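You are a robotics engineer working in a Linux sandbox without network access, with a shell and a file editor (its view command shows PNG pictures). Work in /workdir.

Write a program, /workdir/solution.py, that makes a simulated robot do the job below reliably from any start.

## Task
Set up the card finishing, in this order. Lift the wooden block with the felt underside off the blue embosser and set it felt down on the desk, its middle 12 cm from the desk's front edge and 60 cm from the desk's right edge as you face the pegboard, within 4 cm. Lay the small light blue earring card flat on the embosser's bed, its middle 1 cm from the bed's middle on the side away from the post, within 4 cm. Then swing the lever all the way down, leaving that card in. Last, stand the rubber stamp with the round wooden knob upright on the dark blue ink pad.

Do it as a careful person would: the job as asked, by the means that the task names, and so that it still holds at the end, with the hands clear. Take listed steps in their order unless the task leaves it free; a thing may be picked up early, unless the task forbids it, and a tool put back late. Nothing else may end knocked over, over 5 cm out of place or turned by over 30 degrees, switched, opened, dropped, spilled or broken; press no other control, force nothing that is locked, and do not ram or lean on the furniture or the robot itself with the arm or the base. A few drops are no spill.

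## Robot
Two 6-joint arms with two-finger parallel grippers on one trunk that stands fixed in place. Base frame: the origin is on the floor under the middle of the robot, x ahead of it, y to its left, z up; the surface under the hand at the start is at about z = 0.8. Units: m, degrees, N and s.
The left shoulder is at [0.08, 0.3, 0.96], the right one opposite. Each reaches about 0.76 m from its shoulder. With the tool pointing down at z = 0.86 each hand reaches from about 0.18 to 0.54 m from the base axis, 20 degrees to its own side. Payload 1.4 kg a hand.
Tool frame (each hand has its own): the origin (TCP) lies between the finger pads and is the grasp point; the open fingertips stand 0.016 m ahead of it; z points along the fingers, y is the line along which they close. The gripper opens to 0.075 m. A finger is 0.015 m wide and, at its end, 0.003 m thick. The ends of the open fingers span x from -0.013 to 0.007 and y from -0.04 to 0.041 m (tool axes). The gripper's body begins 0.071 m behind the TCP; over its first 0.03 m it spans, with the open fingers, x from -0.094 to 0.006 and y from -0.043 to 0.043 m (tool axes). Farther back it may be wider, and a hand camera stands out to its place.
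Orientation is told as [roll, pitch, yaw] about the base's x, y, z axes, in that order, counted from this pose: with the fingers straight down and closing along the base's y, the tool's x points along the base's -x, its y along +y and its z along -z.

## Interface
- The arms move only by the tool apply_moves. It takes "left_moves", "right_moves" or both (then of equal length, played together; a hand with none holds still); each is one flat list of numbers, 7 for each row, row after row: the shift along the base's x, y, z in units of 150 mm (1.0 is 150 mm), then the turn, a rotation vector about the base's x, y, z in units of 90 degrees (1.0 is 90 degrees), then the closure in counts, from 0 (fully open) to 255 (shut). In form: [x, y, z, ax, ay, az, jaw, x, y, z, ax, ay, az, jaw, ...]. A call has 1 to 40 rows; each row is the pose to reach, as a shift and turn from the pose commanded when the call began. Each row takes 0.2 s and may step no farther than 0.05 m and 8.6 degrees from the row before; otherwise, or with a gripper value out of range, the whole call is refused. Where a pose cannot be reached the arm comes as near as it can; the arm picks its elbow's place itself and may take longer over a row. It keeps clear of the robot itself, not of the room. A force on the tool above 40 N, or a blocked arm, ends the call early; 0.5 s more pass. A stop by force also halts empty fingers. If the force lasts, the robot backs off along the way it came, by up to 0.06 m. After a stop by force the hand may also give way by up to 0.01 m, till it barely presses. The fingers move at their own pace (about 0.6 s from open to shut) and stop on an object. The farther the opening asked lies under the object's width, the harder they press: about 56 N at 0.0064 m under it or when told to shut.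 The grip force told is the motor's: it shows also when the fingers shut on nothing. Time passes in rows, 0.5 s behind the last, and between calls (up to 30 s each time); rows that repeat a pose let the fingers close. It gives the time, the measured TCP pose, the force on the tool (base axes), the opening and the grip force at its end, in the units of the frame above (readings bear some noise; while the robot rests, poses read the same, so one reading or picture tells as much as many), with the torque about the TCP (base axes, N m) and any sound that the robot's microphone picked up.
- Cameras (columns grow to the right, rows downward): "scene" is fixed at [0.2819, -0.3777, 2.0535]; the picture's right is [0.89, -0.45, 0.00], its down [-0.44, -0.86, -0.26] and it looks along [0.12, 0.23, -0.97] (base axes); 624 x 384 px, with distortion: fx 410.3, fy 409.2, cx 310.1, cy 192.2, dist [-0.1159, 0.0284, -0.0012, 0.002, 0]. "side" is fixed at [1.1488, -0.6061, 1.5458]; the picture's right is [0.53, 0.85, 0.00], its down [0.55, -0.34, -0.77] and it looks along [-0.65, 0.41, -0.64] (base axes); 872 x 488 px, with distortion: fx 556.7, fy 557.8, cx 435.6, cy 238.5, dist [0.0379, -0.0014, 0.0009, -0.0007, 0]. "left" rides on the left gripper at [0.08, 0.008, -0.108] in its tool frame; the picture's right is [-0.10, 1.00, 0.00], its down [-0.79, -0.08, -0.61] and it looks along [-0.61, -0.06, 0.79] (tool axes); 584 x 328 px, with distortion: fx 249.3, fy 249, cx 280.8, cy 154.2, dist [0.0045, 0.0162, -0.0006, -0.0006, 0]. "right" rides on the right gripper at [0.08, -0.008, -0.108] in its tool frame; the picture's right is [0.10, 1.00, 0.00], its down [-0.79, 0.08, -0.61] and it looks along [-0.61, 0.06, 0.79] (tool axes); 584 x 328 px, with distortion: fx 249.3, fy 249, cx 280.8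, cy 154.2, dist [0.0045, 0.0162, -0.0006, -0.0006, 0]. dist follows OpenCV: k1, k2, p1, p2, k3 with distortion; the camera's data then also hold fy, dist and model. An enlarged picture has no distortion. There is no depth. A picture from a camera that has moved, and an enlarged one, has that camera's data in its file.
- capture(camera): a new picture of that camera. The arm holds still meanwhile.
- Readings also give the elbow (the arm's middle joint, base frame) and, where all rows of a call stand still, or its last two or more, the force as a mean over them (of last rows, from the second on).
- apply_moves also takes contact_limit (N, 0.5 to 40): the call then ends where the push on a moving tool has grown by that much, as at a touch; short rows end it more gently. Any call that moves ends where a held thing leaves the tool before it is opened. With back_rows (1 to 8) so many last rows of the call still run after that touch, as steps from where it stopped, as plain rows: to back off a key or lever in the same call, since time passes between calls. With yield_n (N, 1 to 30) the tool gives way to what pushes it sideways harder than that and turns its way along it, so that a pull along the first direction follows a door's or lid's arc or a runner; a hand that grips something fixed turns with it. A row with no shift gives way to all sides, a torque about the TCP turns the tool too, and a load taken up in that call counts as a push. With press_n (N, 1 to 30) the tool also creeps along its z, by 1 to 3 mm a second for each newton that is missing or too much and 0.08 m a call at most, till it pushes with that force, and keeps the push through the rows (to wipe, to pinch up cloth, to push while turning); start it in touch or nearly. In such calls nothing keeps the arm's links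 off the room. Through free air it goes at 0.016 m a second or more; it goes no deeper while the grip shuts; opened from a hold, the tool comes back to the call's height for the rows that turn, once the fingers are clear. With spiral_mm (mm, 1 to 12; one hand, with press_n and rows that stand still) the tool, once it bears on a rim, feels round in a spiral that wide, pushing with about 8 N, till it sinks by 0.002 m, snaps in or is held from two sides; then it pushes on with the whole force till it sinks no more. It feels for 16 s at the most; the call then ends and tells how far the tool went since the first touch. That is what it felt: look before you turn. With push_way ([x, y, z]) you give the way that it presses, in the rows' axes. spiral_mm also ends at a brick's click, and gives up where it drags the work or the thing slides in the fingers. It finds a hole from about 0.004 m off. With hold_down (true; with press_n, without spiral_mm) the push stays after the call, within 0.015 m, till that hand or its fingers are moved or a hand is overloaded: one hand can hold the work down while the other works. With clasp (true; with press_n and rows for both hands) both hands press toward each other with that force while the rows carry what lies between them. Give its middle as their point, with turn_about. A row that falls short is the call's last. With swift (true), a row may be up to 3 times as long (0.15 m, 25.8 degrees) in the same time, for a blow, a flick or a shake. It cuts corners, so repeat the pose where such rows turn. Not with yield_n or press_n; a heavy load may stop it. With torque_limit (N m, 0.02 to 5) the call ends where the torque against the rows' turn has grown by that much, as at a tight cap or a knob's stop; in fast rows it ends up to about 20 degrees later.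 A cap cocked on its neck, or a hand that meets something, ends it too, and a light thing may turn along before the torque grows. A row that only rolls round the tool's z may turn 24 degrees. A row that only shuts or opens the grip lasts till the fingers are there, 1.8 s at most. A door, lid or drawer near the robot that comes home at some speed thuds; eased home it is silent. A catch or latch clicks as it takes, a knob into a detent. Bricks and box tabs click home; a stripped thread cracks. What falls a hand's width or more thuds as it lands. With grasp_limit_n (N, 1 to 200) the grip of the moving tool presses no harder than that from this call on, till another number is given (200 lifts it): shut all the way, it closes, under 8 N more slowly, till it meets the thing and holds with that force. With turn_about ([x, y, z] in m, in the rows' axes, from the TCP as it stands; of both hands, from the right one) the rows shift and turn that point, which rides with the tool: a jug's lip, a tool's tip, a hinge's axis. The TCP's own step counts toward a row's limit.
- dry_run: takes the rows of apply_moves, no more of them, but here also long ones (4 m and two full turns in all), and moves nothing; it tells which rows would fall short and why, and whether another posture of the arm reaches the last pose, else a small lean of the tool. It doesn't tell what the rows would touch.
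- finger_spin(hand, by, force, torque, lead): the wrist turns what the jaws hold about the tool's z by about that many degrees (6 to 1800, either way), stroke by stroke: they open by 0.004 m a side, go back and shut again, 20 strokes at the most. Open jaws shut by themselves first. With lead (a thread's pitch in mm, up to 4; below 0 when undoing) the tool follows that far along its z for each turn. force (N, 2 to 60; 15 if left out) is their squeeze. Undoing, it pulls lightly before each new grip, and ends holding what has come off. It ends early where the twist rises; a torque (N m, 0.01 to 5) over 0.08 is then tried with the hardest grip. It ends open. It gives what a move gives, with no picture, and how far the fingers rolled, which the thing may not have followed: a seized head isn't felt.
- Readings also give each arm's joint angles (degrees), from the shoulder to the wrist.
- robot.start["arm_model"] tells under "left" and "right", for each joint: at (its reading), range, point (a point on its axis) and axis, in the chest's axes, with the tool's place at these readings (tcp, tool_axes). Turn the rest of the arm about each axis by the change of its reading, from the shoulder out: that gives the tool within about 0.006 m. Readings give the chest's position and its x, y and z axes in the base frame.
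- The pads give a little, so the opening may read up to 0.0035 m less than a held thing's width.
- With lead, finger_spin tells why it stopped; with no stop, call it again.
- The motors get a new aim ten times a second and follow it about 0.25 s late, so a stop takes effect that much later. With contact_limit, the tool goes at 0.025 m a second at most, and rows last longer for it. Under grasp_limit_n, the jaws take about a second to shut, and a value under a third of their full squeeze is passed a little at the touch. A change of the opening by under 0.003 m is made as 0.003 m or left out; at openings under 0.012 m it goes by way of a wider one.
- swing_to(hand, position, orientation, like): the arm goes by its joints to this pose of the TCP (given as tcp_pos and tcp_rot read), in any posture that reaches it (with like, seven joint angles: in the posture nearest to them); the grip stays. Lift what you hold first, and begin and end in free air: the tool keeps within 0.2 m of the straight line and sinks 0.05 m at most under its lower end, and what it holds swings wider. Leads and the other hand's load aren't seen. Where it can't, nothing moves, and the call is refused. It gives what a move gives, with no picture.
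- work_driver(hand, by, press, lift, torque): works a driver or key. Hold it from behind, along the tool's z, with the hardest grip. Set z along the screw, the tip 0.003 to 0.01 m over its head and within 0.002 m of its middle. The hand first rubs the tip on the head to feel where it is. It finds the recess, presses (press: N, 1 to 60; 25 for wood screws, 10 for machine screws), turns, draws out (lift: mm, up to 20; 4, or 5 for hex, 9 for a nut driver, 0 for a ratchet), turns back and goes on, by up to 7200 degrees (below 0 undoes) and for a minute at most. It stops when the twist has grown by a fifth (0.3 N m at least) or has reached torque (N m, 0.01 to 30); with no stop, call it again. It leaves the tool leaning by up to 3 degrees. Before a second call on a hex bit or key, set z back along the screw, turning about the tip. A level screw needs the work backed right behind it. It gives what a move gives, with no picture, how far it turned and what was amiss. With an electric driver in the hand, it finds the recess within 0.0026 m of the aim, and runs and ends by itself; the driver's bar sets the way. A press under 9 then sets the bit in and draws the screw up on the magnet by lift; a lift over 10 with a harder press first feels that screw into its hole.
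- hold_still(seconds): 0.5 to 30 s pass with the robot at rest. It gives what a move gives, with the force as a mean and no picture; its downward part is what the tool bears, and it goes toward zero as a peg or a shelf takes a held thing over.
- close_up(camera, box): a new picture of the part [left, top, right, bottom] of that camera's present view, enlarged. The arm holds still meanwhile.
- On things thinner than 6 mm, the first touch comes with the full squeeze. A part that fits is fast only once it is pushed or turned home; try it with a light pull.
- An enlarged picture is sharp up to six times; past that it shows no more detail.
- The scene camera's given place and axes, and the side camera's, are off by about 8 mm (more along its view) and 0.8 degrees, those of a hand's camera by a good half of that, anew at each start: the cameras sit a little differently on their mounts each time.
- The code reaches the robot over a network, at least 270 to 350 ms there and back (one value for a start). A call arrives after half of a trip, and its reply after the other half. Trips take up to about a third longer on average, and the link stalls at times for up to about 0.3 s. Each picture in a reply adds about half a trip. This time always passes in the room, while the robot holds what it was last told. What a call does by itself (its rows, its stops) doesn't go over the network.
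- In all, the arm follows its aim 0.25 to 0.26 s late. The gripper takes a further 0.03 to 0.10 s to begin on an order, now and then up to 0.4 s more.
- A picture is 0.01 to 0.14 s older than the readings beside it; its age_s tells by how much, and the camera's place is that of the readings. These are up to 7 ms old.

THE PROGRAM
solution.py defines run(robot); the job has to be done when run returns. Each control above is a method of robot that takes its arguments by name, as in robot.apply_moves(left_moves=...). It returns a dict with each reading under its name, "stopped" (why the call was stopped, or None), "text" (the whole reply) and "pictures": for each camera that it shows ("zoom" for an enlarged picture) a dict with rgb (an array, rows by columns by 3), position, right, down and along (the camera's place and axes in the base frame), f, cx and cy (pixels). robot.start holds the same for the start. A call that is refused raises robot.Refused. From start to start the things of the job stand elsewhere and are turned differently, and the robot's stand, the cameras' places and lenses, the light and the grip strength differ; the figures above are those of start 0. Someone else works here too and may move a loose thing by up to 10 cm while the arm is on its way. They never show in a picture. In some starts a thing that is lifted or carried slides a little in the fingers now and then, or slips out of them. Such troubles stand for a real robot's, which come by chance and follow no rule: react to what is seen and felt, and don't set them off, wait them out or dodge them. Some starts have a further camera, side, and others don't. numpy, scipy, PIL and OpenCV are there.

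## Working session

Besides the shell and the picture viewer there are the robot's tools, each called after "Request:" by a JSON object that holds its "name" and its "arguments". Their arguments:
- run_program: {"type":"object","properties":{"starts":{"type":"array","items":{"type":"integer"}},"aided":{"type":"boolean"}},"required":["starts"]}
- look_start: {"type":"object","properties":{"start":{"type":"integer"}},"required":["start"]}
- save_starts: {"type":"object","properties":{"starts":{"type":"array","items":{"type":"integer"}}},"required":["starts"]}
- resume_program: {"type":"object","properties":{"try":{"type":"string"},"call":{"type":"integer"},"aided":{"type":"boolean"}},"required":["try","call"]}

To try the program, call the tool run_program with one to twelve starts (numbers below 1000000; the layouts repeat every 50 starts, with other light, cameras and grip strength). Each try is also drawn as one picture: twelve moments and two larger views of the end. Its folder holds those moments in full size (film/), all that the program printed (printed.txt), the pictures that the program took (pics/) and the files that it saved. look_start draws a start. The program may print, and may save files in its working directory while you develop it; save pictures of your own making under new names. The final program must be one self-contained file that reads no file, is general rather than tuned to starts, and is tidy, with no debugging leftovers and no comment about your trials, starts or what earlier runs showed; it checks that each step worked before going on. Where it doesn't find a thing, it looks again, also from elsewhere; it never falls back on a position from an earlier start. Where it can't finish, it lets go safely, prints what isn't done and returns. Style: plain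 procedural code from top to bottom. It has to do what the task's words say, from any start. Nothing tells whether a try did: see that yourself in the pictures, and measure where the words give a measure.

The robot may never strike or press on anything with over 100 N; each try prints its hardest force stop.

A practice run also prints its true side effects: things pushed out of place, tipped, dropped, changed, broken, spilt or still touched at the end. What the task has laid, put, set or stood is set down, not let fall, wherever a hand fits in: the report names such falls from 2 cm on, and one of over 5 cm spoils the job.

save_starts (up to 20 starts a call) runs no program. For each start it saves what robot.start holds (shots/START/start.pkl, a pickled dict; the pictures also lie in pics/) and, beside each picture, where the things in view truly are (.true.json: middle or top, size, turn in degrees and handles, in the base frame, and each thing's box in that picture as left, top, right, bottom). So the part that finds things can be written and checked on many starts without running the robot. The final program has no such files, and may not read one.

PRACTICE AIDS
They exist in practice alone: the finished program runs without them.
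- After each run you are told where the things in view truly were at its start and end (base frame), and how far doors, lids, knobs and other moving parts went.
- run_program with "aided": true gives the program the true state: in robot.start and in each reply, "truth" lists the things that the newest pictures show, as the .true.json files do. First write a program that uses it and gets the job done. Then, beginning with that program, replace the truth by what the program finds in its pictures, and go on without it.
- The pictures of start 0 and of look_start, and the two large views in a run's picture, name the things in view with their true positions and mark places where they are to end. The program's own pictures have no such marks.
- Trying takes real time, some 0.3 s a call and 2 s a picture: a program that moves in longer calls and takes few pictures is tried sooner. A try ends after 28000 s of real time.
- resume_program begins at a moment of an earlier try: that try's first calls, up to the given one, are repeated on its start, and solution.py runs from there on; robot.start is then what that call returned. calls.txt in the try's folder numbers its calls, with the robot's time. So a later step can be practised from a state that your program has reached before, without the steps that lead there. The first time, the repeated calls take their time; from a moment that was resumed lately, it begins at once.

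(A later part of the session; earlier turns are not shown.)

Request:
{"name": "run_program", "arguments": {"starts": [27,28,30,31,33,34,36,37,38,60], "aided": true}}

```text
start 27: the program ran to its end; ended at 462 s after 198 calls; force stops 0; side effects: none; picture: runs/039_start27/film.png
truly, at the start (base frame, m): felt wiping block middle [0.445, -0.095, 0.829], turned -90.0 degrees; desk front top [0.38, -0.1, 0.8], turned -90.0 degrees; earring card middle [0.509, -0.219, 0.8], turned -158.0 degrees; embosser bed top [0.46, -0.05, 0.812], turned -90.0 degrees; embosser lever middle [0.484, -0.05, 0.88], turned to -0.0 degrees (shut 0.0, open 45.0); rubber stamp middle [0.403, 0.127, 0.839], turned 45.0 degrees; ink pad middle [0.297, 0.137, 0.807], turned -131.0 degrees; blue jar lid middle [0.565, 0.265, 0.867], turned -90.0 degrees; white jar lid middle [0.565, 0.34, 0.867], turned -90.0 degrees; blue bead jar middle [0.565, 0.265, 0.835], turned -90.0 degrees; white bead jar middle [0.565, 0.34, 0.835], turned -90.0 degrees; red jar lid middle [0.565, 0.19, 0.867], turned -90.0 degrees; red bead jar middle [0.565, 0.19, 0.835], turned -90.0 degrees; bangle middle [0.57, 0.43, 0.803], turned -90.0 degrees; card embosser middle [0.465, -0.05, 0.821], turned -90.0 degrees; wide shallow drawer middle [0.443, -0.089, 0.698], slid to 0.0 (shut 0.0, open 0.36)
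truly, at the end (base frame, m): felt wiping block middle [0.354, -0.291, 0.817], turned -107.0 degrees; desk front top [0.38, -0.1, 0.8], turned -90.0 degrees; earring card middle [0.45, -0.045, 0.812], turned -115.0 degrees; embosser bed top [0.46, -0.05, 0.812], turned -90.0 degrees; embosser lever middle [0.484, -0.05, 0.88], turned to -0.0 degrees (shut 0.0, open 45.0); rubber stamp middle [0.301, 0.133, 0.854], turned 45.0 degrees; ink pad middle [0.297, 0.137, 0.807], turned -131.0 degrees
truly, parts that move: embosser lever turns from 0 (shut) to 45 (open) degrees: -0 at the start, -0 to 43.6 on the way, -0 at the end; wide shallow drawer slides from 0 (shut) to 360 (open) mm: 0 at the start, 0 to 0 on the way, 0 at the end; tare key slides from 0 (shut) to 2 (open) mm: -0 at the start, -0 to -0 on the way, -0 at the end; right top drawer slides from 0 (shut) to 360 (open) mm: 0 at the start, 0 to 0 on the way, 0 at the end; counter plus key slides from 0 (shut) to 2 (open) mm: -0 at the start, -0 to -0 on the way, -0 at the end; right middle drawer slides from 0 (shut) to 360 (open) mm: 0 at the start, 0 to 0 on the way, 0 at the end; counter zero key slides from 0 (shut) to 2 (open) mm: -0 at the start, -0 to -0 on the way, -0 at the end; spray bottle trigger turns from 0 (shut) to 20 (open) degrees: -0 at the start, -0 to -0 on the way, -0 at the end
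move_block: stopped in row 10 (right hand): the held thing left the tool; the commanded pose is now the measured one
All done.

start 28: the program ran to its end; ended at 481 s after 199 calls; force stops 0; side effects: none; picture: runs/039_start28/film.png
truly, at the start (base frame, m): felt wiping block middle [0.495, -0.045, 0.829], turned -90.0 degrees; desk front top [0.43, -0.05, 0.8], turned -90.0 degrees; earring card middle [0.317, -0.117, 0.8], turned 64.0 degrees; embosser bed top [0.51, 0.0, 0.812], turned -90.0 degrees; embosser lever middle [0.534, 0.0, 0.88], turned to -0.0 degrees (shut 0.0, open 45.0); rubber stamp middle [0.489, 0.135, 0.839], turned 29.0 degrees; ink pad middle [0.33, 0.144, 0.807], turned 105.0 degrees; blue jar lid middle [0.615, 0.315, 0.867], turned -90.0 degrees; blue bead jar middle [0.615, 0.315, 0.835], turned -90.0 degrees; red jar lid middle [0.615, 0.24, 0.867], turned -90.0 degrees; red bead jar middle [0.615, 0.24, 0.835], turned -90.0 degrees; white jar lid middle [0.615, 0.39, 0.867], turned -90.0 degrees; white bead jar middle [0.615, 0.39, 0.835], turned -90.0 degrees; bangle middle [0.62, 0.48, 0.803], turned -90.0 degrees; index card middle [0.615, -0.52, 0.801], turned -90.0 degrees; card embosser middle [0.515, 0.0, 0.821], turned -90.0 degrees
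truly, at the end (base frame, m): felt wiping block middle [0.41, -0.239, 0.817], turned -94.0 degrees; desk front top [0.43, -0.05, 0.8], turned -90.0 degrees; earring card middle [0.5, 0.002, 0.812], turned 82.0 degrees; embosser bed top [0.51, 0.0, 0.812], turned -90.0 degrees; embosser lever middle [0.534, 0.0, 0.88], turned to -0.0 degrees (shut 0.0, open 45.0); rubber stamp middle [0.334, 0.146, 0.854], turned 101.0 degrees; ink pad middle [0.33, 0.144, 0.807], turned 105.0 degrees
truly, parts that move: embosser lever turns from 0 (shut) to 45 (open) degrees: -0 at the start, -0 to 43.7 on the way, -0 at the end; wide shallow drawer slides from 0 (shut) to 360 (open) mm: 0 at the start, 0 to 0 on the way, 0 at the end; right top drawer slides from 0 (shut) to 360 (open) mm: 0 at the start, 0 to 0 on the way, 0 at the end; tare key slides from 0 (shut) to 2 (open) mm: -0 at the start, -0 to -0 on the way, -0 at the end; right middle drawer slides from 0 (shut) to 360 (open) mm: 0 at the start, 0 to 0 on the way, 0 at the end; counter zero key slides from 0 (shut) to 2 (open) mm: -0 at the start, -0 to -0 on the way, -0 at the end; counter plus key slides from 0 (shut) to 2 (open) mm: -0 at the start, -0 to -0 on the way, -0 at the end; mirror light key slides from 0 (shut) to 2 (open) mm: -0 at the start, -0 to -0 on the way, -0 at the end
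move_block: stopped in row 12 (right hand): the held thing left the tool; the commanded pose is now the measured one
All done.

start 30: the program ran to its end; ended at 568 s after 251 calls; force stops 0; side effects: none; picture: runs/039_start30/film.png
truly, at the start (base frame, m): felt wiping block middle [0.495, -0.095, 0.829], turned -90.0 degrees; desk front top [0.43, -0.1, 0.8], turned -90.0 degrees; earring card middle [0.473, -0.183, 0.8], turned 63.0 degrees; embosser bed top [0.51, -0.05, 0.812], turned -90.0 degrees; embosser lever middle [0.534, -0.05, 0.88], turned to -0.0 degrees (shut 0.0, open 45.0); rubber stamp middle [0.431, 0.222, 0.839], turned -69.0 degrees; ink pad middle [0.465, 0.106, 0.807], turned 48.0 degrees; blue jar lid middle [0.615, 0.265, 0.867], turned -90.0 degrees; white jar lid middle [0.615, 0.34, 0.867], turned -90.0 degrees; blue bead jar middle [0.615, 0.265, 0.835], turned -90.0 degrees; white bead jar middle [0.615, 0.34, 0.835], turned -90.0 degrees; red jar lid middle [0.615, 0.19, 0.867], turned -90.0 degrees; red bead jar middle [0.615, 0.19, 0.835], turned -90.0 degrees; bangle middle [0.62, 0.43, 0.803], turned -90.0 degrees; card embosser middle [0.515, -0.05, 0.821], turned -90.0 degrees; wide shallow drawer middle [0.493, -0.089, 0.698], slid to 0.0 (shut 0.0, open 0.36)
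truly, at the end (base frame, m): felt wiping block middle [0.426, -0.304, 0.817], turned -92.0 degrees; desk front top [0.43, -0.1, 0.8], turned -90.0 degrees; earring card middle [0.511, -0.047, 0.812], turned 81.0 degrees; embosser bed top [0.51, -0.05, 0.812], turned -90.0 degrees; embosser lever middle [0.534, -0.05, 0.88], turned to -0.0 degrees (shut 0.0, open 45.0); rubber stamp middle [0.463, 0.105, 0.854], turned -128.0 degrees; ink pad middle [0.465, 0.106, 0.807], turned 48.0 degrees
truly, parts that move: embosser lever turns from 0 (shut) to 45 (open) degrees: -0 at the start, -0 to 43.2 on the way, -0 at the end; wide shallow drawer slides from 0 (shut) to 360 (open) mm: 0 at the start, 0 to 0 on the way, 0 at the end; right top drawer slides from 0 (shut) to 360 (open) mm: 0 at the start, 0 to 0 on the way, 0 at the end; tare key slides from 0 (shut) to 2 (open) mm: -0 at the start, -0 to -0 on the way, -0 at the end; counter plus key slides from 0 (shut) to 2 (open) mm: -0 at the start, -0 to -0 on the way, -0 at the end; right middle drawer slides from 0 (shut) to 360 (open) mm: 0 at the start, 0 to 0 on the way, 0 at the end; counter zero key slides from 0 (shut) to 2 (open) mm: -0 at the start, -0 to -0 on the way, -0 at the end; mirror light key slides from 0 (shut) to 2 (open) mm: -0 at the start, -0 to -0 on the way, -0 at the end
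stand_stamp: a pose is out of reach
stand_stamp: a pose is out of reach
All done.

start 31: the program ran to its end; ended at 472 s after 198 calls; force stops 0; side effects: none; picture: runs/039_start31/film.png
truly, at the start (base frame, m): felt wiping block middle [0.495, -0.095, 0.829], turned -90.0 degrees; desk front top [0.43, -0.1, 0.8], turned -90.0 degrees; earring card middle [0.405, -0.071, 0.8], turned 88.0 degrees; embosser bed top [0.51, -0.05, 0.812], turned -90.0 degrees; embosser lever middle [0.534, -0.05, 0.88], turned to -0.0 degrees (shut 0.0, open 45.0); rubber stamp middle [0.414, 0.08, 0.839], turned 156.0 degrees; ink pad middle [0.416, 0.212, 0.807], turned -7.0 degrees; white jar lid middle [0.615, 0.34, 0.867], turned -90.0 degrees; blue jar lid middle [0.615, 0.265, 0.867], turned -90.0 degrees; white bead jar middle [0.615, 0.34, 0.835], turned -90.0 degrees; blue bead jar middle [0.615, 0.265, 0.835], turned -90.0 degrees; red jar lid middle [0.615, 0.19, 0.867], turned -90.0 degrees; red bead jar middle [0.615, 0.19, 0.835], turned -90.0 degrees; bangle middle [0.62, 0.43, 0.803], turned -90.0 degrees; card embosser middle [0.515, -0.05, 0.821], turned -90.0 degrees; wide shallow drawer middle [0.493, -0.089, 0.698], slid to 0.0 (shut 0.0, open 0.36)
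truly, at the end (base frame, m): felt wiping block middle [0.413, -0.287, 0.817], turned -91.0 degrees; desk front top [0.43, -0.1, 0.8], turned -90.0 degrees; earring card middle [0.504, -0.047, 0.812], turned 102.0 degrees; embosser bed top [0.51, -0.05, 0.812], turned -90.0 degrees; embosser lever middle [0.534, -0.05, 0.88], turned to -0.0 degrees (shut 0.0, open 45.0); rubber stamp middle [0.42, 0.213, 0.854], turned 175.0 degrees; ink pad middle [0.416, 0.212, 0.807], turned -7.0 degrees
truly, parts that move: embosser lever turns from 0 (shut) to 45 (open) degrees: -0 at the start, -0 to 43.5 on the way, -0 at the end; wide shallow drawer slides from 0 (shut) to 360 (open) mm: 0 at the start, 0 to 0 on the way, 0 at the end; right top drawer slides from 0 (shut) to 360 (open) mm: 0 at the start, 0 to 0 on the way, 0 at the end; tare key slides from 0 (shut) to 2 (open) mm: -0 at the start, -0 to -0 on the way, -0 at the end; right middle drawer slides from 0 (shut) to 360 (open) mm: 0 at the start, 0 to 0 on the way, 0 at the end; counter plus key slides from 0 (shut) to 2 (open) mm: -0 at the start, -0 to -0 on the way, -0 at the end; counter zero key slides from 0 (shut) to 2 (open) mm: -0 at the start, -0 to -0 on the way, -0 at the end; mirror light key slides from 0 (shut) to 2 (open) mm: -0 at the start, -0 to -0 on the way, -0 at the end
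All done.

start 33: the program ran to its end; ended at 458 s after 199 calls; force stops 0; side effects: none; picture: runs/039_start33/film.png
truly, at the start (base frame, m): felt wiping block middle [0.495, -0.045, 0.829], turned -90.0 degrees; desk front top [0.43, -0.05, 0.8], turned -90.0 degrees; earring card middle [0.51, -0.13, 0.8], turned 93.0 degrees; embosser bed top [0.51, 0.0, 0.812], turned -90.0 degrees; embosser lever middle [0.534, 0.0, 0.88], turned to -0.0 degrees (shut 0.0, open 45.0); rubber stamp middle [0.539, 0.125, 0.839], turned 6.0 degrees; ink pad middle [0.409, 0.211, 0.807], turned -113.0 degrees; blue jar lid middle [0.615, 0.315, 0.867], turned -90.0 degrees; blue bead jar middle [0.615, 0.315, 0.835], turned -90.0 degrees; red jar lid middle [0.615, 0.24, 0.867], turned -90.0 degrees; red bead jar middle [0.615, 0.24, 0.835], turned -90.0 degrees; white jar lid middle [0.615, 0.39, 0.867], turned -90.0 degrees; white bead jar middle [0.615, 0.39, 0.835], turned -90.0 degrees; bangle middle [0.62, 0.48, 0.803], turned -90.0 degrees; index card middle [0.615, -0.52, 0.801], turned -90.0 degrees; card embosser middle [0.515, 0.0, 0.821], turned -90.0 degrees
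truly, at the end (base frame, m): felt wiping block middle [0.41, -0.255, 0.817], turned -89.0 degrees; desk front top [0.43, -0.05, 0.8], turned -90.0 degrees; earring card middle [0.497, 0.001, 0.812], turned 128.0 degrees; embosser bed top [0.51, 0.0, 0.812], turned -90.0 degrees; embosser lever middle [0.534, 0.0, 0.88], turned to -0.0 degrees (shut 0.0, open 45.0); rubber stamp middle [0.419, 0.213, 0.854], turned 66.0 degrees; ink pad middle [0.409, 0.211, 0.807], turned -113.0 degrees
truly, parts that move: embosser lever turns from 0 (shut) to 45 (open) degrees: -0 at the start, -0 to 43.6 on the way, -0 at the end; wide shallow drawer slides from 0 (shut) to 360 (open) mm: 0 at the start, 0 to 0 on the way, 0 at the end; right top drawer slides from 0 (shut) to 360 (open) mm: 0 at the start, 0 to 0 on the way, 0 at the end; tare key slides from 0 (shut) to 2 (open) mm: -0 at the start, -0 to -0 on the way, -0 at the end; counter plus key slides from 0 (shut) to 2 (open) mm: -0 at the start, -0 to -0 on the way, -0 at the end; right middle drawer slides from 0 (shut) to 360 (open) mm: 0 at the start, 0 to 0 on the way, 0 at the end; counter zero key slides from 0 (shut) to 2 (open) mm: -0 at the start, -0 to -0 on the way, -0 at the end; mirror light key slides from 0 (shut) to 2 (open) mm: -0 at the start, -0 to -0 on the way, -0 at the end
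All done.

start 34: the program ran to its end; ended at 521 s after 226 calls; force stops 0; side effects: none; picture: runs/039_start34/film.png
truly, at the start (base frame, m): felt wiping block middle [0.495, -0.045, 0.829], turned -90.0 degrees; desk front top [0.43, -0.05, 0.8], turned -90.0 degrees; earring card middle [0.459, -0.163, 0.8], turned -77.0 degrees; embosser bed top [0.51, 0.0, 0.812], turned -90.0 degrees; embosser lever middle [0.534, 0.0, 0.88], turned to -0.0 degrees (shut 0.0, open 45.0); rubber stamp middle [0.51, 0.192, 0.839], turned 110.0 degrees; ink pad middle [0.401, 0.271, 0.807], turned 25.0 degrees; blue jar lid middle [0.615, 0.315, 0.867], turned -90.0 degrees; blue bead jar middle [0.615, 0.315, 0.835], turned -90.0 degrees; red jar lid middle [0.615, 0.24, 0.867], turned -90.0 degrees; red bead jar middle [0.615, 0.24, 0.835], turned -90.0 degrees; white jar lid middle [0.615, 0.39, 0.867], turned -90.0 degrees; white bead jar middle [0.615, 0.39, 0.835], turned -90.0 degrees; bangle middle [0.62, 0.48, 0.803], turned -90.0 degrees; index card middle [0.615, -0.52, 0.801], turned -90.0 degrees; card embosser middle [0.515, 0.0, 0.821], turned -90.0 degrees
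truly, at the end (base frame, m): felt wiping block middle [0.401, -0.263, 0.817], turned -89.0 degrees; desk front top [0.43, -0.05, 0.8], turned -90.0 degrees; earring card middle [0.488, 0.001, 0.812], turned -49.0 degrees; embosser bed top [0.51, 0.0, 0.812], turned -90.0 degrees; embosser lever middle [0.534, 0.0, 0.88], turned to -0.0 degrees (shut 0.0, open 45.0); rubber stamp middle [0.403, 0.266, 0.854], turned 24.0 degrees; ink pad middle [0.401, 0.271, 0.807], turned 25.0 degrees
truly, parts that move: embosser lever turns from 0 (shut) to 45 (open) degrees: -0 at the start, -0 to 43.9 on the way, -0 at the end; wide shallow drawer slides from 0 (shut) to 360 (open) mm: 0 at the start, 0 to 0 on the way, 0 at the end; right top drawer slides from 0 (shut) to 360 (open) mm: 0 at the start, 0 to 0 on the way, 0 at the end; tare key slides from 0 (shut) to 2 (open) mm: -0 at the start, -0 to -0 on the way, -0 at the end; counter plus key slides from 0 (shut) to 2 (open) mm: -0 at the start, -0 to -0 on the way, -0 at the end; counter zero key slides from 0 (shut) to 2 (open) mm: -0 at the start, -0 to -0 on the way, -0 at the end; right middle drawer slides from 0 (shut) to 360 (open) mm: 0 at the start, 0 to 0 on the way, 0 at the end; mirror light key slides from 0 (shut) to 2 (open) mm: -0 at the start, -0 to -0 on the way, -0 at the end
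get_card_ready: no sight of the card
All done.

start 36: the program ran to its end; ended at 467 s after 205 calls; force stops 0; side effects: none; picture: runs/039_start36/film.png
truly, at the start (base frame, m): felt wiping block middle [0.445, -0.045, 0.829], turned -90.0 degrees; desk front top [0.38, -0.05, 0.8], turned -90.0 degrees; earring card middle [0.329, -0.152, 0.8], turned -24.0 degrees; embosser bed top [0.46, 0.0, 0.812], turned -90.0 degrees; embosser lever middle [0.484, 0.0, 0.88], turned to -0.0 degrees (shut 0.0, open 45.0); rubber stamp middle [0.396, 0.169, 0.839], turned -91.0 degrees; ink pad middle [0.314, 0.123, 0.807], turned 110.0 degrees; blue jar lid middle [0.565, 0.315, 0.867], turned -90.0 degrees; red jar lid middle [0.565, 0.24, 0.867], turned -90.0 degrees; blue bead jar middle [0.565, 0.315, 0.835], turned -90.0 degrees; red bead jar middle [0.565, 0.24, 0.835], turned -90.0 degrees; white jar lid middle [0.565, 0.39, 0.867], turned -90.0 degrees; white bead jar middle [0.565, 0.39, 0.835], turned -90.0 degrees; bangle middle [0.57, 0.48, 0.803], turned -90.0 degrees; index card middle [0.565, -0.52, 0.801], turned -90.0 degrees; resin pendant middle [0.68, 0.295, 0.803], turned 0.0 degrees
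truly, at the end (base frame, m): felt wiping block middle [0.367, -0.225, 0.817], turned -90.0 degrees; desk front top [0.38, -0.05, 0.8], turned -90.0 degrees; earring card middle [0.455, 0.005, 0.812], turned 9.0 degrees; embosser bed top [0.46, 0.0, 0.812], turned -90.0 degrees; embosser lever middle [0.484, 0.0, 0.88], turned to -0.0 degrees (shut 0.0, open 45.0); rubber stamp middle [0.308, 0.122, 0.854], turned -71.0 degrees; ink pad middle [0.314, 0.123, 0.807], turned 110.0 degrees; right top drawer middle [0.44, -0.625, 0.672], slid to 0.0 (shut 0.0, open 0.36)
truly, parts that move: embosser lever turns from 0 (shut) to 45 (open) degrees: -0 at the start, -0 to 43.8 on the way, -0 at the end; wide shallow drawer slides from 0 (shut) to 360 (open) mm: 0 at the start, 0 to 0 on the way, 0 at the end; right top drawer slides from 0 (shut) to 360 (open) mm: 0 at the start, 0 to 0 on the way, 0 at the end; tare key slides from 0 (shut) to 2 (open) mm: -0 at the start, -0 to -0 on the way, -0 at the end; counter plus key slides from 0 (shut) to 2 (open) mm: -0 at the start, -0 to -0 on the way, -0 at the end; right middle drawer slides from 0 (shut) to 360 (open) mm: 0 at the start, 0 to 0 on the way, 0 at the end; counter zero key slides from 0 (shut) to 2 (open) mm: -0 at the start, -0 to -0 on the way, -0 at the end; mirror light key slides from 0 (shut) to 2 (open) mm: -0 at the start, -0 to -0 on the way, -0 at the end
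All done.

start 37: the program ran to its end; ended at 442 s after 186 calls; force stops 0; side effects: none; picture: runs/039_start37/film.png
truly, at the start (base frame, m): felt wiping block middle [0.495, -0.045, 0.829], turned -90.0 degrees; desk front top [0.43, -0.05, 0.8], turned -90.0 degrees; earring card middle [0.4, -0.073, 0.8], turned 130.0 degrees; embosser bed top [0.51, 0.0, 0.812], turned -90.0 degrees; embosser lever middle [0.534, 0.0, 0.88], turned to -0.0 degrees (shut 0.0, open 45.0); rubber stamp middle [0.396, 0.238, 0.839], turned 119.0 degrees; ink pad middle [0.362, 0.134, 0.807], turned -23.0 degrees; blue jar lid middle [0.615, 0.315, 0.867], turned -90.0 degrees; blue bead jar middle [0.615, 0.315, 0.835], turned -90.0 degrees; red jar lid middle [0.615, 0.24, 0.867], turned -90.0 degrees; red bead jar middle [0.615, 0.24, 0.835], turned -90.0 degrees; white jar lid middle [0.615, 0.39, 0.867], turned -90.0 degrees; white bead jar middle [0.615, 0.39, 0.835], turned -90.0 degrees; bangle middle [0.62, 0.48, 0.803], turned -90.0 degrees; index card middle [0.615, -0.52, 0.801], turned -90.0 degrees; card embosser middle [0.515, 0.0, 0.821], turned -90.0 degrees
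truly, at the end (base frame, m): felt wiping block middle [0.406, -0.251, 0.817], turned -90.0 degrees; desk front top [0.43, -0.05, 0.8], turned -90.0 degrees; earring card middle [0.501, 0.003, 0.812], turned 159.0 degrees; embosser bed top [0.51, 0.0, 0.812], turned -90.0 degrees; embosser lever middle [0.534, 0.0, 0.88], turned to -0.0 degrees (shut 0.0, open 45.0); rubber stamp middle [0.365, 0.136, 0.854], turned 156.0 degrees; ink pad middle [0.362, 0.134, 0.807], turned -23.0 degrees
truly, parts that move: embosser lever turns from 0 (shut) to 45 (open) degrees: -0 at the start, -0 to 43.9 on the way, -0 at the end; wide shallow drawer slides from 0 (shut) to 360 (open) mm: 0 at the start, 0 to 0 on the way, 0 at the end; right top drawer slides from 0 (shut) to 360 (open) mm: 0 at the start, 0 to 0 on the way, 0 at the end; tare key slides from 0 (shut) to 2 (open) mm: -0 at the start, -0 to -0 on the way, -0 at the end; right middle drawer slides from 0 (shut) to 360 (open) mm: 0 at the start, 0 to 0 on the way, 0 at the end; counter plus key slides from 0 (shut) to 2 (open) mm: -0 at the start, -0 to -0 on the way, -0 at the end; counter zero key slides from 0 (shut) to 2 (open) mm: -0 at the start, -0 to -0 on the way, -0 at the end; mirror light key slides from 0 (shut) to 2 (open) mm: -0 at the start, -0 to -0 on the way, -0 at the end
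All done.

start 38: the program ran to its end; ended at 434 s after 182 calls; force stops 0; side effects: none; picture: runs/039_start38/film.png
truly, at the start (base frame, m): felt wiping block middle [0.495, 0.005, 0.829], turned -90.0 degrees; desk front top [0.43, 0.0, 0.8], turned -90.0 degrees; earring card middle [0.352, -0.099, 0.8], turned -56.0 degrees; embosser bed top [0.51, 0.05, 0.812], turned -90.0 degrees; embosser lever middle [0.534, 0.05, 0.88], turned to -0.0 degrees (shut 0.0, open 45.0); rubber stamp middle [0.533, 0.345, 0.839], turned -18.0 degrees; ink pad middle [0.378, 0.108, 0.807], turned 43.0 degrees; red jar lid middle [0.615, 0.29, 0.867], turned -90.0 degrees; red bead jar middle [0.615, 0.29, 0.835], turned -90.0 degrees; blue jar lid middle [0.615, 0.365, 0.867], turned -90.0 degrees; blue bead jar middle [0.615, 0.365, 0.835], turned -90.0 degrees; white jar lid middle [0.615, 0.44, 0.867], turned -90.0 degrees; white bead jar middle [0.615, 0.44, 0.835], turned -90.0 degrees; index card middle [0.615, -0.47, 0.801], turned -90.0 degrees; card embosser middle [0.515, 0.05, 0.821], turned -90.0 degrees; bangle middle [0.62, 0.53, 0.803], turned -90.0 degrees
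truly, at the end (base frame, m): felt wiping block middle [0.422, -0.202, 0.817], turned -89.0 degrees; desk front top [0.43, 0.0, 0.8], turned -90.0 degrees; earring card middle [0.504, 0.056, 0.812], turned -40.0 degrees; embosser bed top [0.51, 0.05, 0.812], turned -90.0 degrees; embosser lever middle [0.534, 0.05, 0.88], turned to -0.0 degrees (shut 0.0, open 45.0); rubber stamp middle [0.379, 0.111, 0.854], turned 44.0 degrees; ink pad middle [0.378, 0.108, 0.807], turned 43.0 degrees
truly, parts that move: embosser lever turns from 0 (shut) to 45 (open) degrees: -0 at the start, -0 to 43.5 on the way, -0 at the end; right top drawer slides from 0 (shut) to 360 (open) mm: 0 at the start, 0 to 0 on the way, 0 at the end; wide shallow drawer slides from 0 (shut) to 360 (open) mm: 0 at the start, 0 to 0 on the way, 0 at the end; counter plus key slides from 0 (shut) to 2 (open) mm: -0 at the start, -0 to -0 on the way, -0 at the end; right middle drawer slides from 0 (shut) to 360 (open) mm: 0 at the start, 0 to 0 on the way, 0 at the end; mirror light key slides from 0 (shut) to 2 (open) mm: -0 at the start, -0 to -0 on the way, -0 at the end; counter zero key slides from 0 (shut) to 2 (open) mm: -0 at the start, -0 to -0 on the way, -0 at the end; mirror head turns from 0 (shut) to 35 (open) degrees: 0 at the start, 0 to 0 on the way, 0 at the end
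All done.

start 60: the program ran to its end; ended at 431 s after 179 calls; force stops 0; side effects: none; picture: runs/039_start60/film.png
truly, at the start (base frame, m): felt wiping block middle [0.445, -0.095, 0.829], turned -90.0 degrees; desk front top [0.38, -0.1, 0.8], turned -90.0 degrees; earring card middle [0.281, -0.259, 0.8], turned 102.0 degrees; embosser bed top [0.46, -0.05, 0.812], turned -90.0 degrees; embosser lever middle [0.484, -0.05, 0.88], turned to -0.0 degrees (shut 0.0, open 45.0); rubber stamp middle [0.365, 0.24, 0.839], turned 24.0 degrees; ink pad middle [0.328, 0.098, 0.807], turned 178.0 degrees; blue jar lid middle [0.565, 0.265, 0.867], turned -90.0 degrees; white jar lid middle [0.565, 0.34, 0.867], turned -90.0 degrees; blue bead jar middle [0.565, 0.265, 0.835], turned -90.0 degrees; white bead jar middle [0.565, 0.34, 0.835], turned -90.0 degrees; red jar lid middle [0.565, 0.19, 0.867], turned -90.0 degrees; red bead jar middle [0.565, 0.19, 0.835], turned -90.0 degrees; bangle middle [0.57, 0.43, 0.803], turned -90.0 degrees; card embosser middle [0.465, -0.05, 0.821], turned -90.0 degrees; wide shallow drawer middle [0.443, -0.089, 0.698], slid to 0.0 (shut 0.0, open 0.36)
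truly, at the end (base frame, m): felt wiping block middle [0.364, -0.292, 0.817], turned -120.0 degrees; desk front top [0.38, -0.1, 0.8], turned -90.0 degrees; earring card middle [0.441, -0.051, 0.812], turned 133.0 degrees; embosser bed top [0.46, -0.05, 0.812], turned -90.0 degrees; embosser lever middle [0.484, -0.05, 0.88], turned to -0.0 degrees (shut 0.0, open 45.0); rubber stamp middle [0.331, 0.093, 0.854], turned 0.0 degrees; ink pad middle [0.328, 0.098, 0.807], turned 178.0 degrees
truly, parts that move: embosser lever turns from 0 (shut) to 45 (open) degrees: -0 at the start, -0 to 43.9 on the way, -0 at the end; wide shallow drawer slides from 0 (shut) to 360 (open) mm: 0 at the start, 0 to 0 on the way, 0 at the end; tare key slides from 0 (shut) to 2 (open) mm: -0 at the start, -0 to -0 on the way, -0 at the end; right top drawer slides from 0 (shut) to 360 (open) mm: 0 at the start, 0 to 0 on the way, 0 at the end; right middle drawer slides from 0 (shut) to 360 (open) mm: 0 at the start, 0 to 0 on the way, 0 at the end; counter plus key slides from 0 (shut) to 2 (open) mm: -0 at the start, -0 to -0 on the way, -0 at the end; counter zero key slides from 0 (shut) to 2 (open) mm: -0 at the start, -0 to -0 on the way, -0 at the end; mirror light key slides from 0 (shut) to 2 (open) mm: -0 at the start, -0 to -0 on the way, -0 at the end
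All done.
```

```bash
cd /workdir; python3 dev/acc.py 039; sed -n '/== stand_stamp/,/== move_block/p' runs/039_start30/log.txt | grep -vE "scene sees|travel" | cut -c1-130 | head -24; for s in 34; do echo "## $s"; grep -B6 -A1 '^!!.*:' runs/039_start$s/log.txt | grep -v "scene sees" | cut -c1-130; done; python3 dev/ed.py '039*'; grep -h -A3 "== slide_card_over" runs/039*/log.txt | grep travel | cut -c1-80
```

```text
039_start27   block [-6 9]    goal est [-4 10]   seen off [-6 12]   | card [-0 5]    emb [0 0]    lev 43.6 | stamp [0 6]     dyaw -4 z 854 t 460
039_start28   block [0 11]    goal est [2 12]    seen off [6 6]     | card [-0 2]    emb [0 0]    lev 43.7 | stamp [1 -4]    dyaw -4 z 854 t 479
039_start30   block [16 -4]   goal est [9 -11]   seen off [23 7]    | card [11 3]    emb [0 0]    lev 43.2 | stamp [-2 1]    dyaw 4 z 854 t 567
039_start31   block [3 13]    goal est [0 11]    seen off [5 17]    | card [4 3]     emb [0 0]    lev 43.5 | stamp [4 1]     dyaw 2 z 854 t 470
039_start33   block [0 -5]    goal est [4 -11]   seen off [-1 16]   | card [-3 1]    emb [0 0]    lev 43.6 | stamp [-6 8]    dyaw -1 z 854 t 456
039_start34   block [-9 -13]  goal est [-6 -10]  seen off [-5 -12]  | card [-12 1]   emb [0 0]    lev 43.9 | stamp [-0 -5]   dyaw -1 z 854 t 519
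039_start36   block [7 25]    goal est [6 19]    seen off [-4 22]   | card [5 5]     emb [0 0]    lev 43.8 | stamp [1 6]     dyaw -1 z 854 t 465
039_start37   block [-4 -1]   goal est [-1 -2]   seen off [4 6]     | card [1 3]     emb [0 0]    lev 43.9 | stamp [2 3]     dyaw -1 z 854 t 440
039_start38   block [12 -2]   goal est [10 -5]   seen off [-1 1]    | card [4 6]     emb [0 0]    lev 43.5 | stamp [3 2]     dyaw 1 z 854 t 432
039_start60   block [4 8]     goal est [0 7]     seen off [6 1]     | card [-9 -1]   emb [0 0]    lev 43.9 | stamp [-3 5]    dyaw 2 z 854 t 429
== stand_stamp #187 t=423
 #191 grip 0.055 -> 0.0551 0.1 stamp[431 222 839] y-69 t0
 #194 left sees stamp [419 220 801] y-73 tilt 4 -1 a0.89 v1.00 err [-12 -2 1] yaw -4
 #195 move [411 219 910] err [-0 -0 -0] 0  
 #196 left sees stamp [418 220 800] y-73 tilt 5 -3 a0.87 v1.00 err [-13 -2 0] yaw -4
 #197 move [418 220 861] err [-1 1 -2] 0 * 
 #198 grip 0.000 -> 0.0298 27.1 stamp[431 222 839] y-69 t0
 #199 move [416 221 886] err [-0 0 -2] 0  stamp[431 223 865] y-69 t0
 #200 move [466 113 886] err [-2 1 -2] 0 * stamp[473 101 864] y-127 t3
 #201 left sees stamp [473 111 818] y-136 tilt -7 -6 a0.71 v0.69 err [-0 10 -5] yaw -9
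 #201 left sees pad [463 113 799] y45 tilt 2 -0 a0.98 v0.75 err [-2 7 -1] yaw -3
 #202 move [454 114 886] err [-1 0 -1] 0 * stamp[460 105 858] y-127 t10
 #203 left sees stamp [458 120 826] y45 tilt -5 -4 a0.74 v0.67 err [-2 15 12] yaw -8
 #203 left sees pad [465 114 804] y44 tilt 2 1 a0.96 v0.77 err [-0 8 4] yaw -4
!! #203 stand_stamp: a pose is out of reach
== let_go #203 t=461
 #205 move [416 221 884] err [-1 1 -2] 1  
 #206 move [416 221 848] err [-1 -0 10] 0  
 #208 grip 0.055 -> 0.0546 0.0 
== stand_stamp #211 t=480
 #215 grip 0.055 -> 0.0546 0.0 stamp[430 224 839] y-69 t0
 #218 left sees stamp [417 222 803] y-73 tilt 5 -1 a0.92 v1.00 err [-13 -2 3] yaw -4
 #219 move [409 220 911] err [-0 -0 -0] 1  
 #220 left sees stamp [417 222 801] y-73 tilt 5 -3 a0.93 v1.00 err [-13 -2 1] yaw -4
## 34
 #25 move [462 -159 822] err [-1 -0 -2] 0 * 
 #34 drag [460 -159 798] [-70 -244 0] card[418 -125 800] y-78 t0
 #36 travel right [390 -410 874] err [-0 1 -4] q [-21  30   0  93  58  90  23]
 #37 right sees card NONE
 #38 right sees card NONE
 #39 right sees card NONE
!! #39 get_card_ready: no sight of the card
== let_go #39 t=91
039_start34 121 true 39 seen 31.7 [-0.009 -1.     0.   ] front 282 card z 810 [8.3 3.9]
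25 [ 0.5  0.3 -0.  -0.4 -0.3 -0.2 -0.2 -0.5 -1.5  0.1  0.1  0.1  0.1 -7.3 -0.6 -0.  -0.5 -0.8 -0.6  0.  -0.6 -0.2 -0.   0.1 -0.1]
 #108 travel right [314 -556 880] err [-2 -0 2] q [-50  29   0  90  60  90  40]
 #110 travel right [373 -556 880] err [-2 0 3] q [-44  38   0  75  66  90  46]
 #92 travel right [382 -562 880] err [-1 0 2] q [-44  41   0  72  67  90  46]
 #107 travel right [370 -545 880] err [-1 1 2] q [-43  36   0  80  64  90  47]
 #94 travel right [369 -559 880] err [-2 0 3] q [-45  38   0  76  66  90  45]
 #120 travel right [362 -564 875] err [-2 -1 3] q [-40  25   0  96  45 105  48]
 #97 travel right [327 -528 880] err [-2 -1 2] q [-46  27   0  94  59  90  44]
 #94 travel right [369 -537 875] err [1 -0 5] q [-36  23   0  99  45 106  52]
 #94 travel right [376 -530 875] err [-1 -1 6] q [-35  24   0  98  47 106  54]
 #84 travel right [323 -560 880] err [-3 1 1] q [-49  31   0  88  61  90  41]
```

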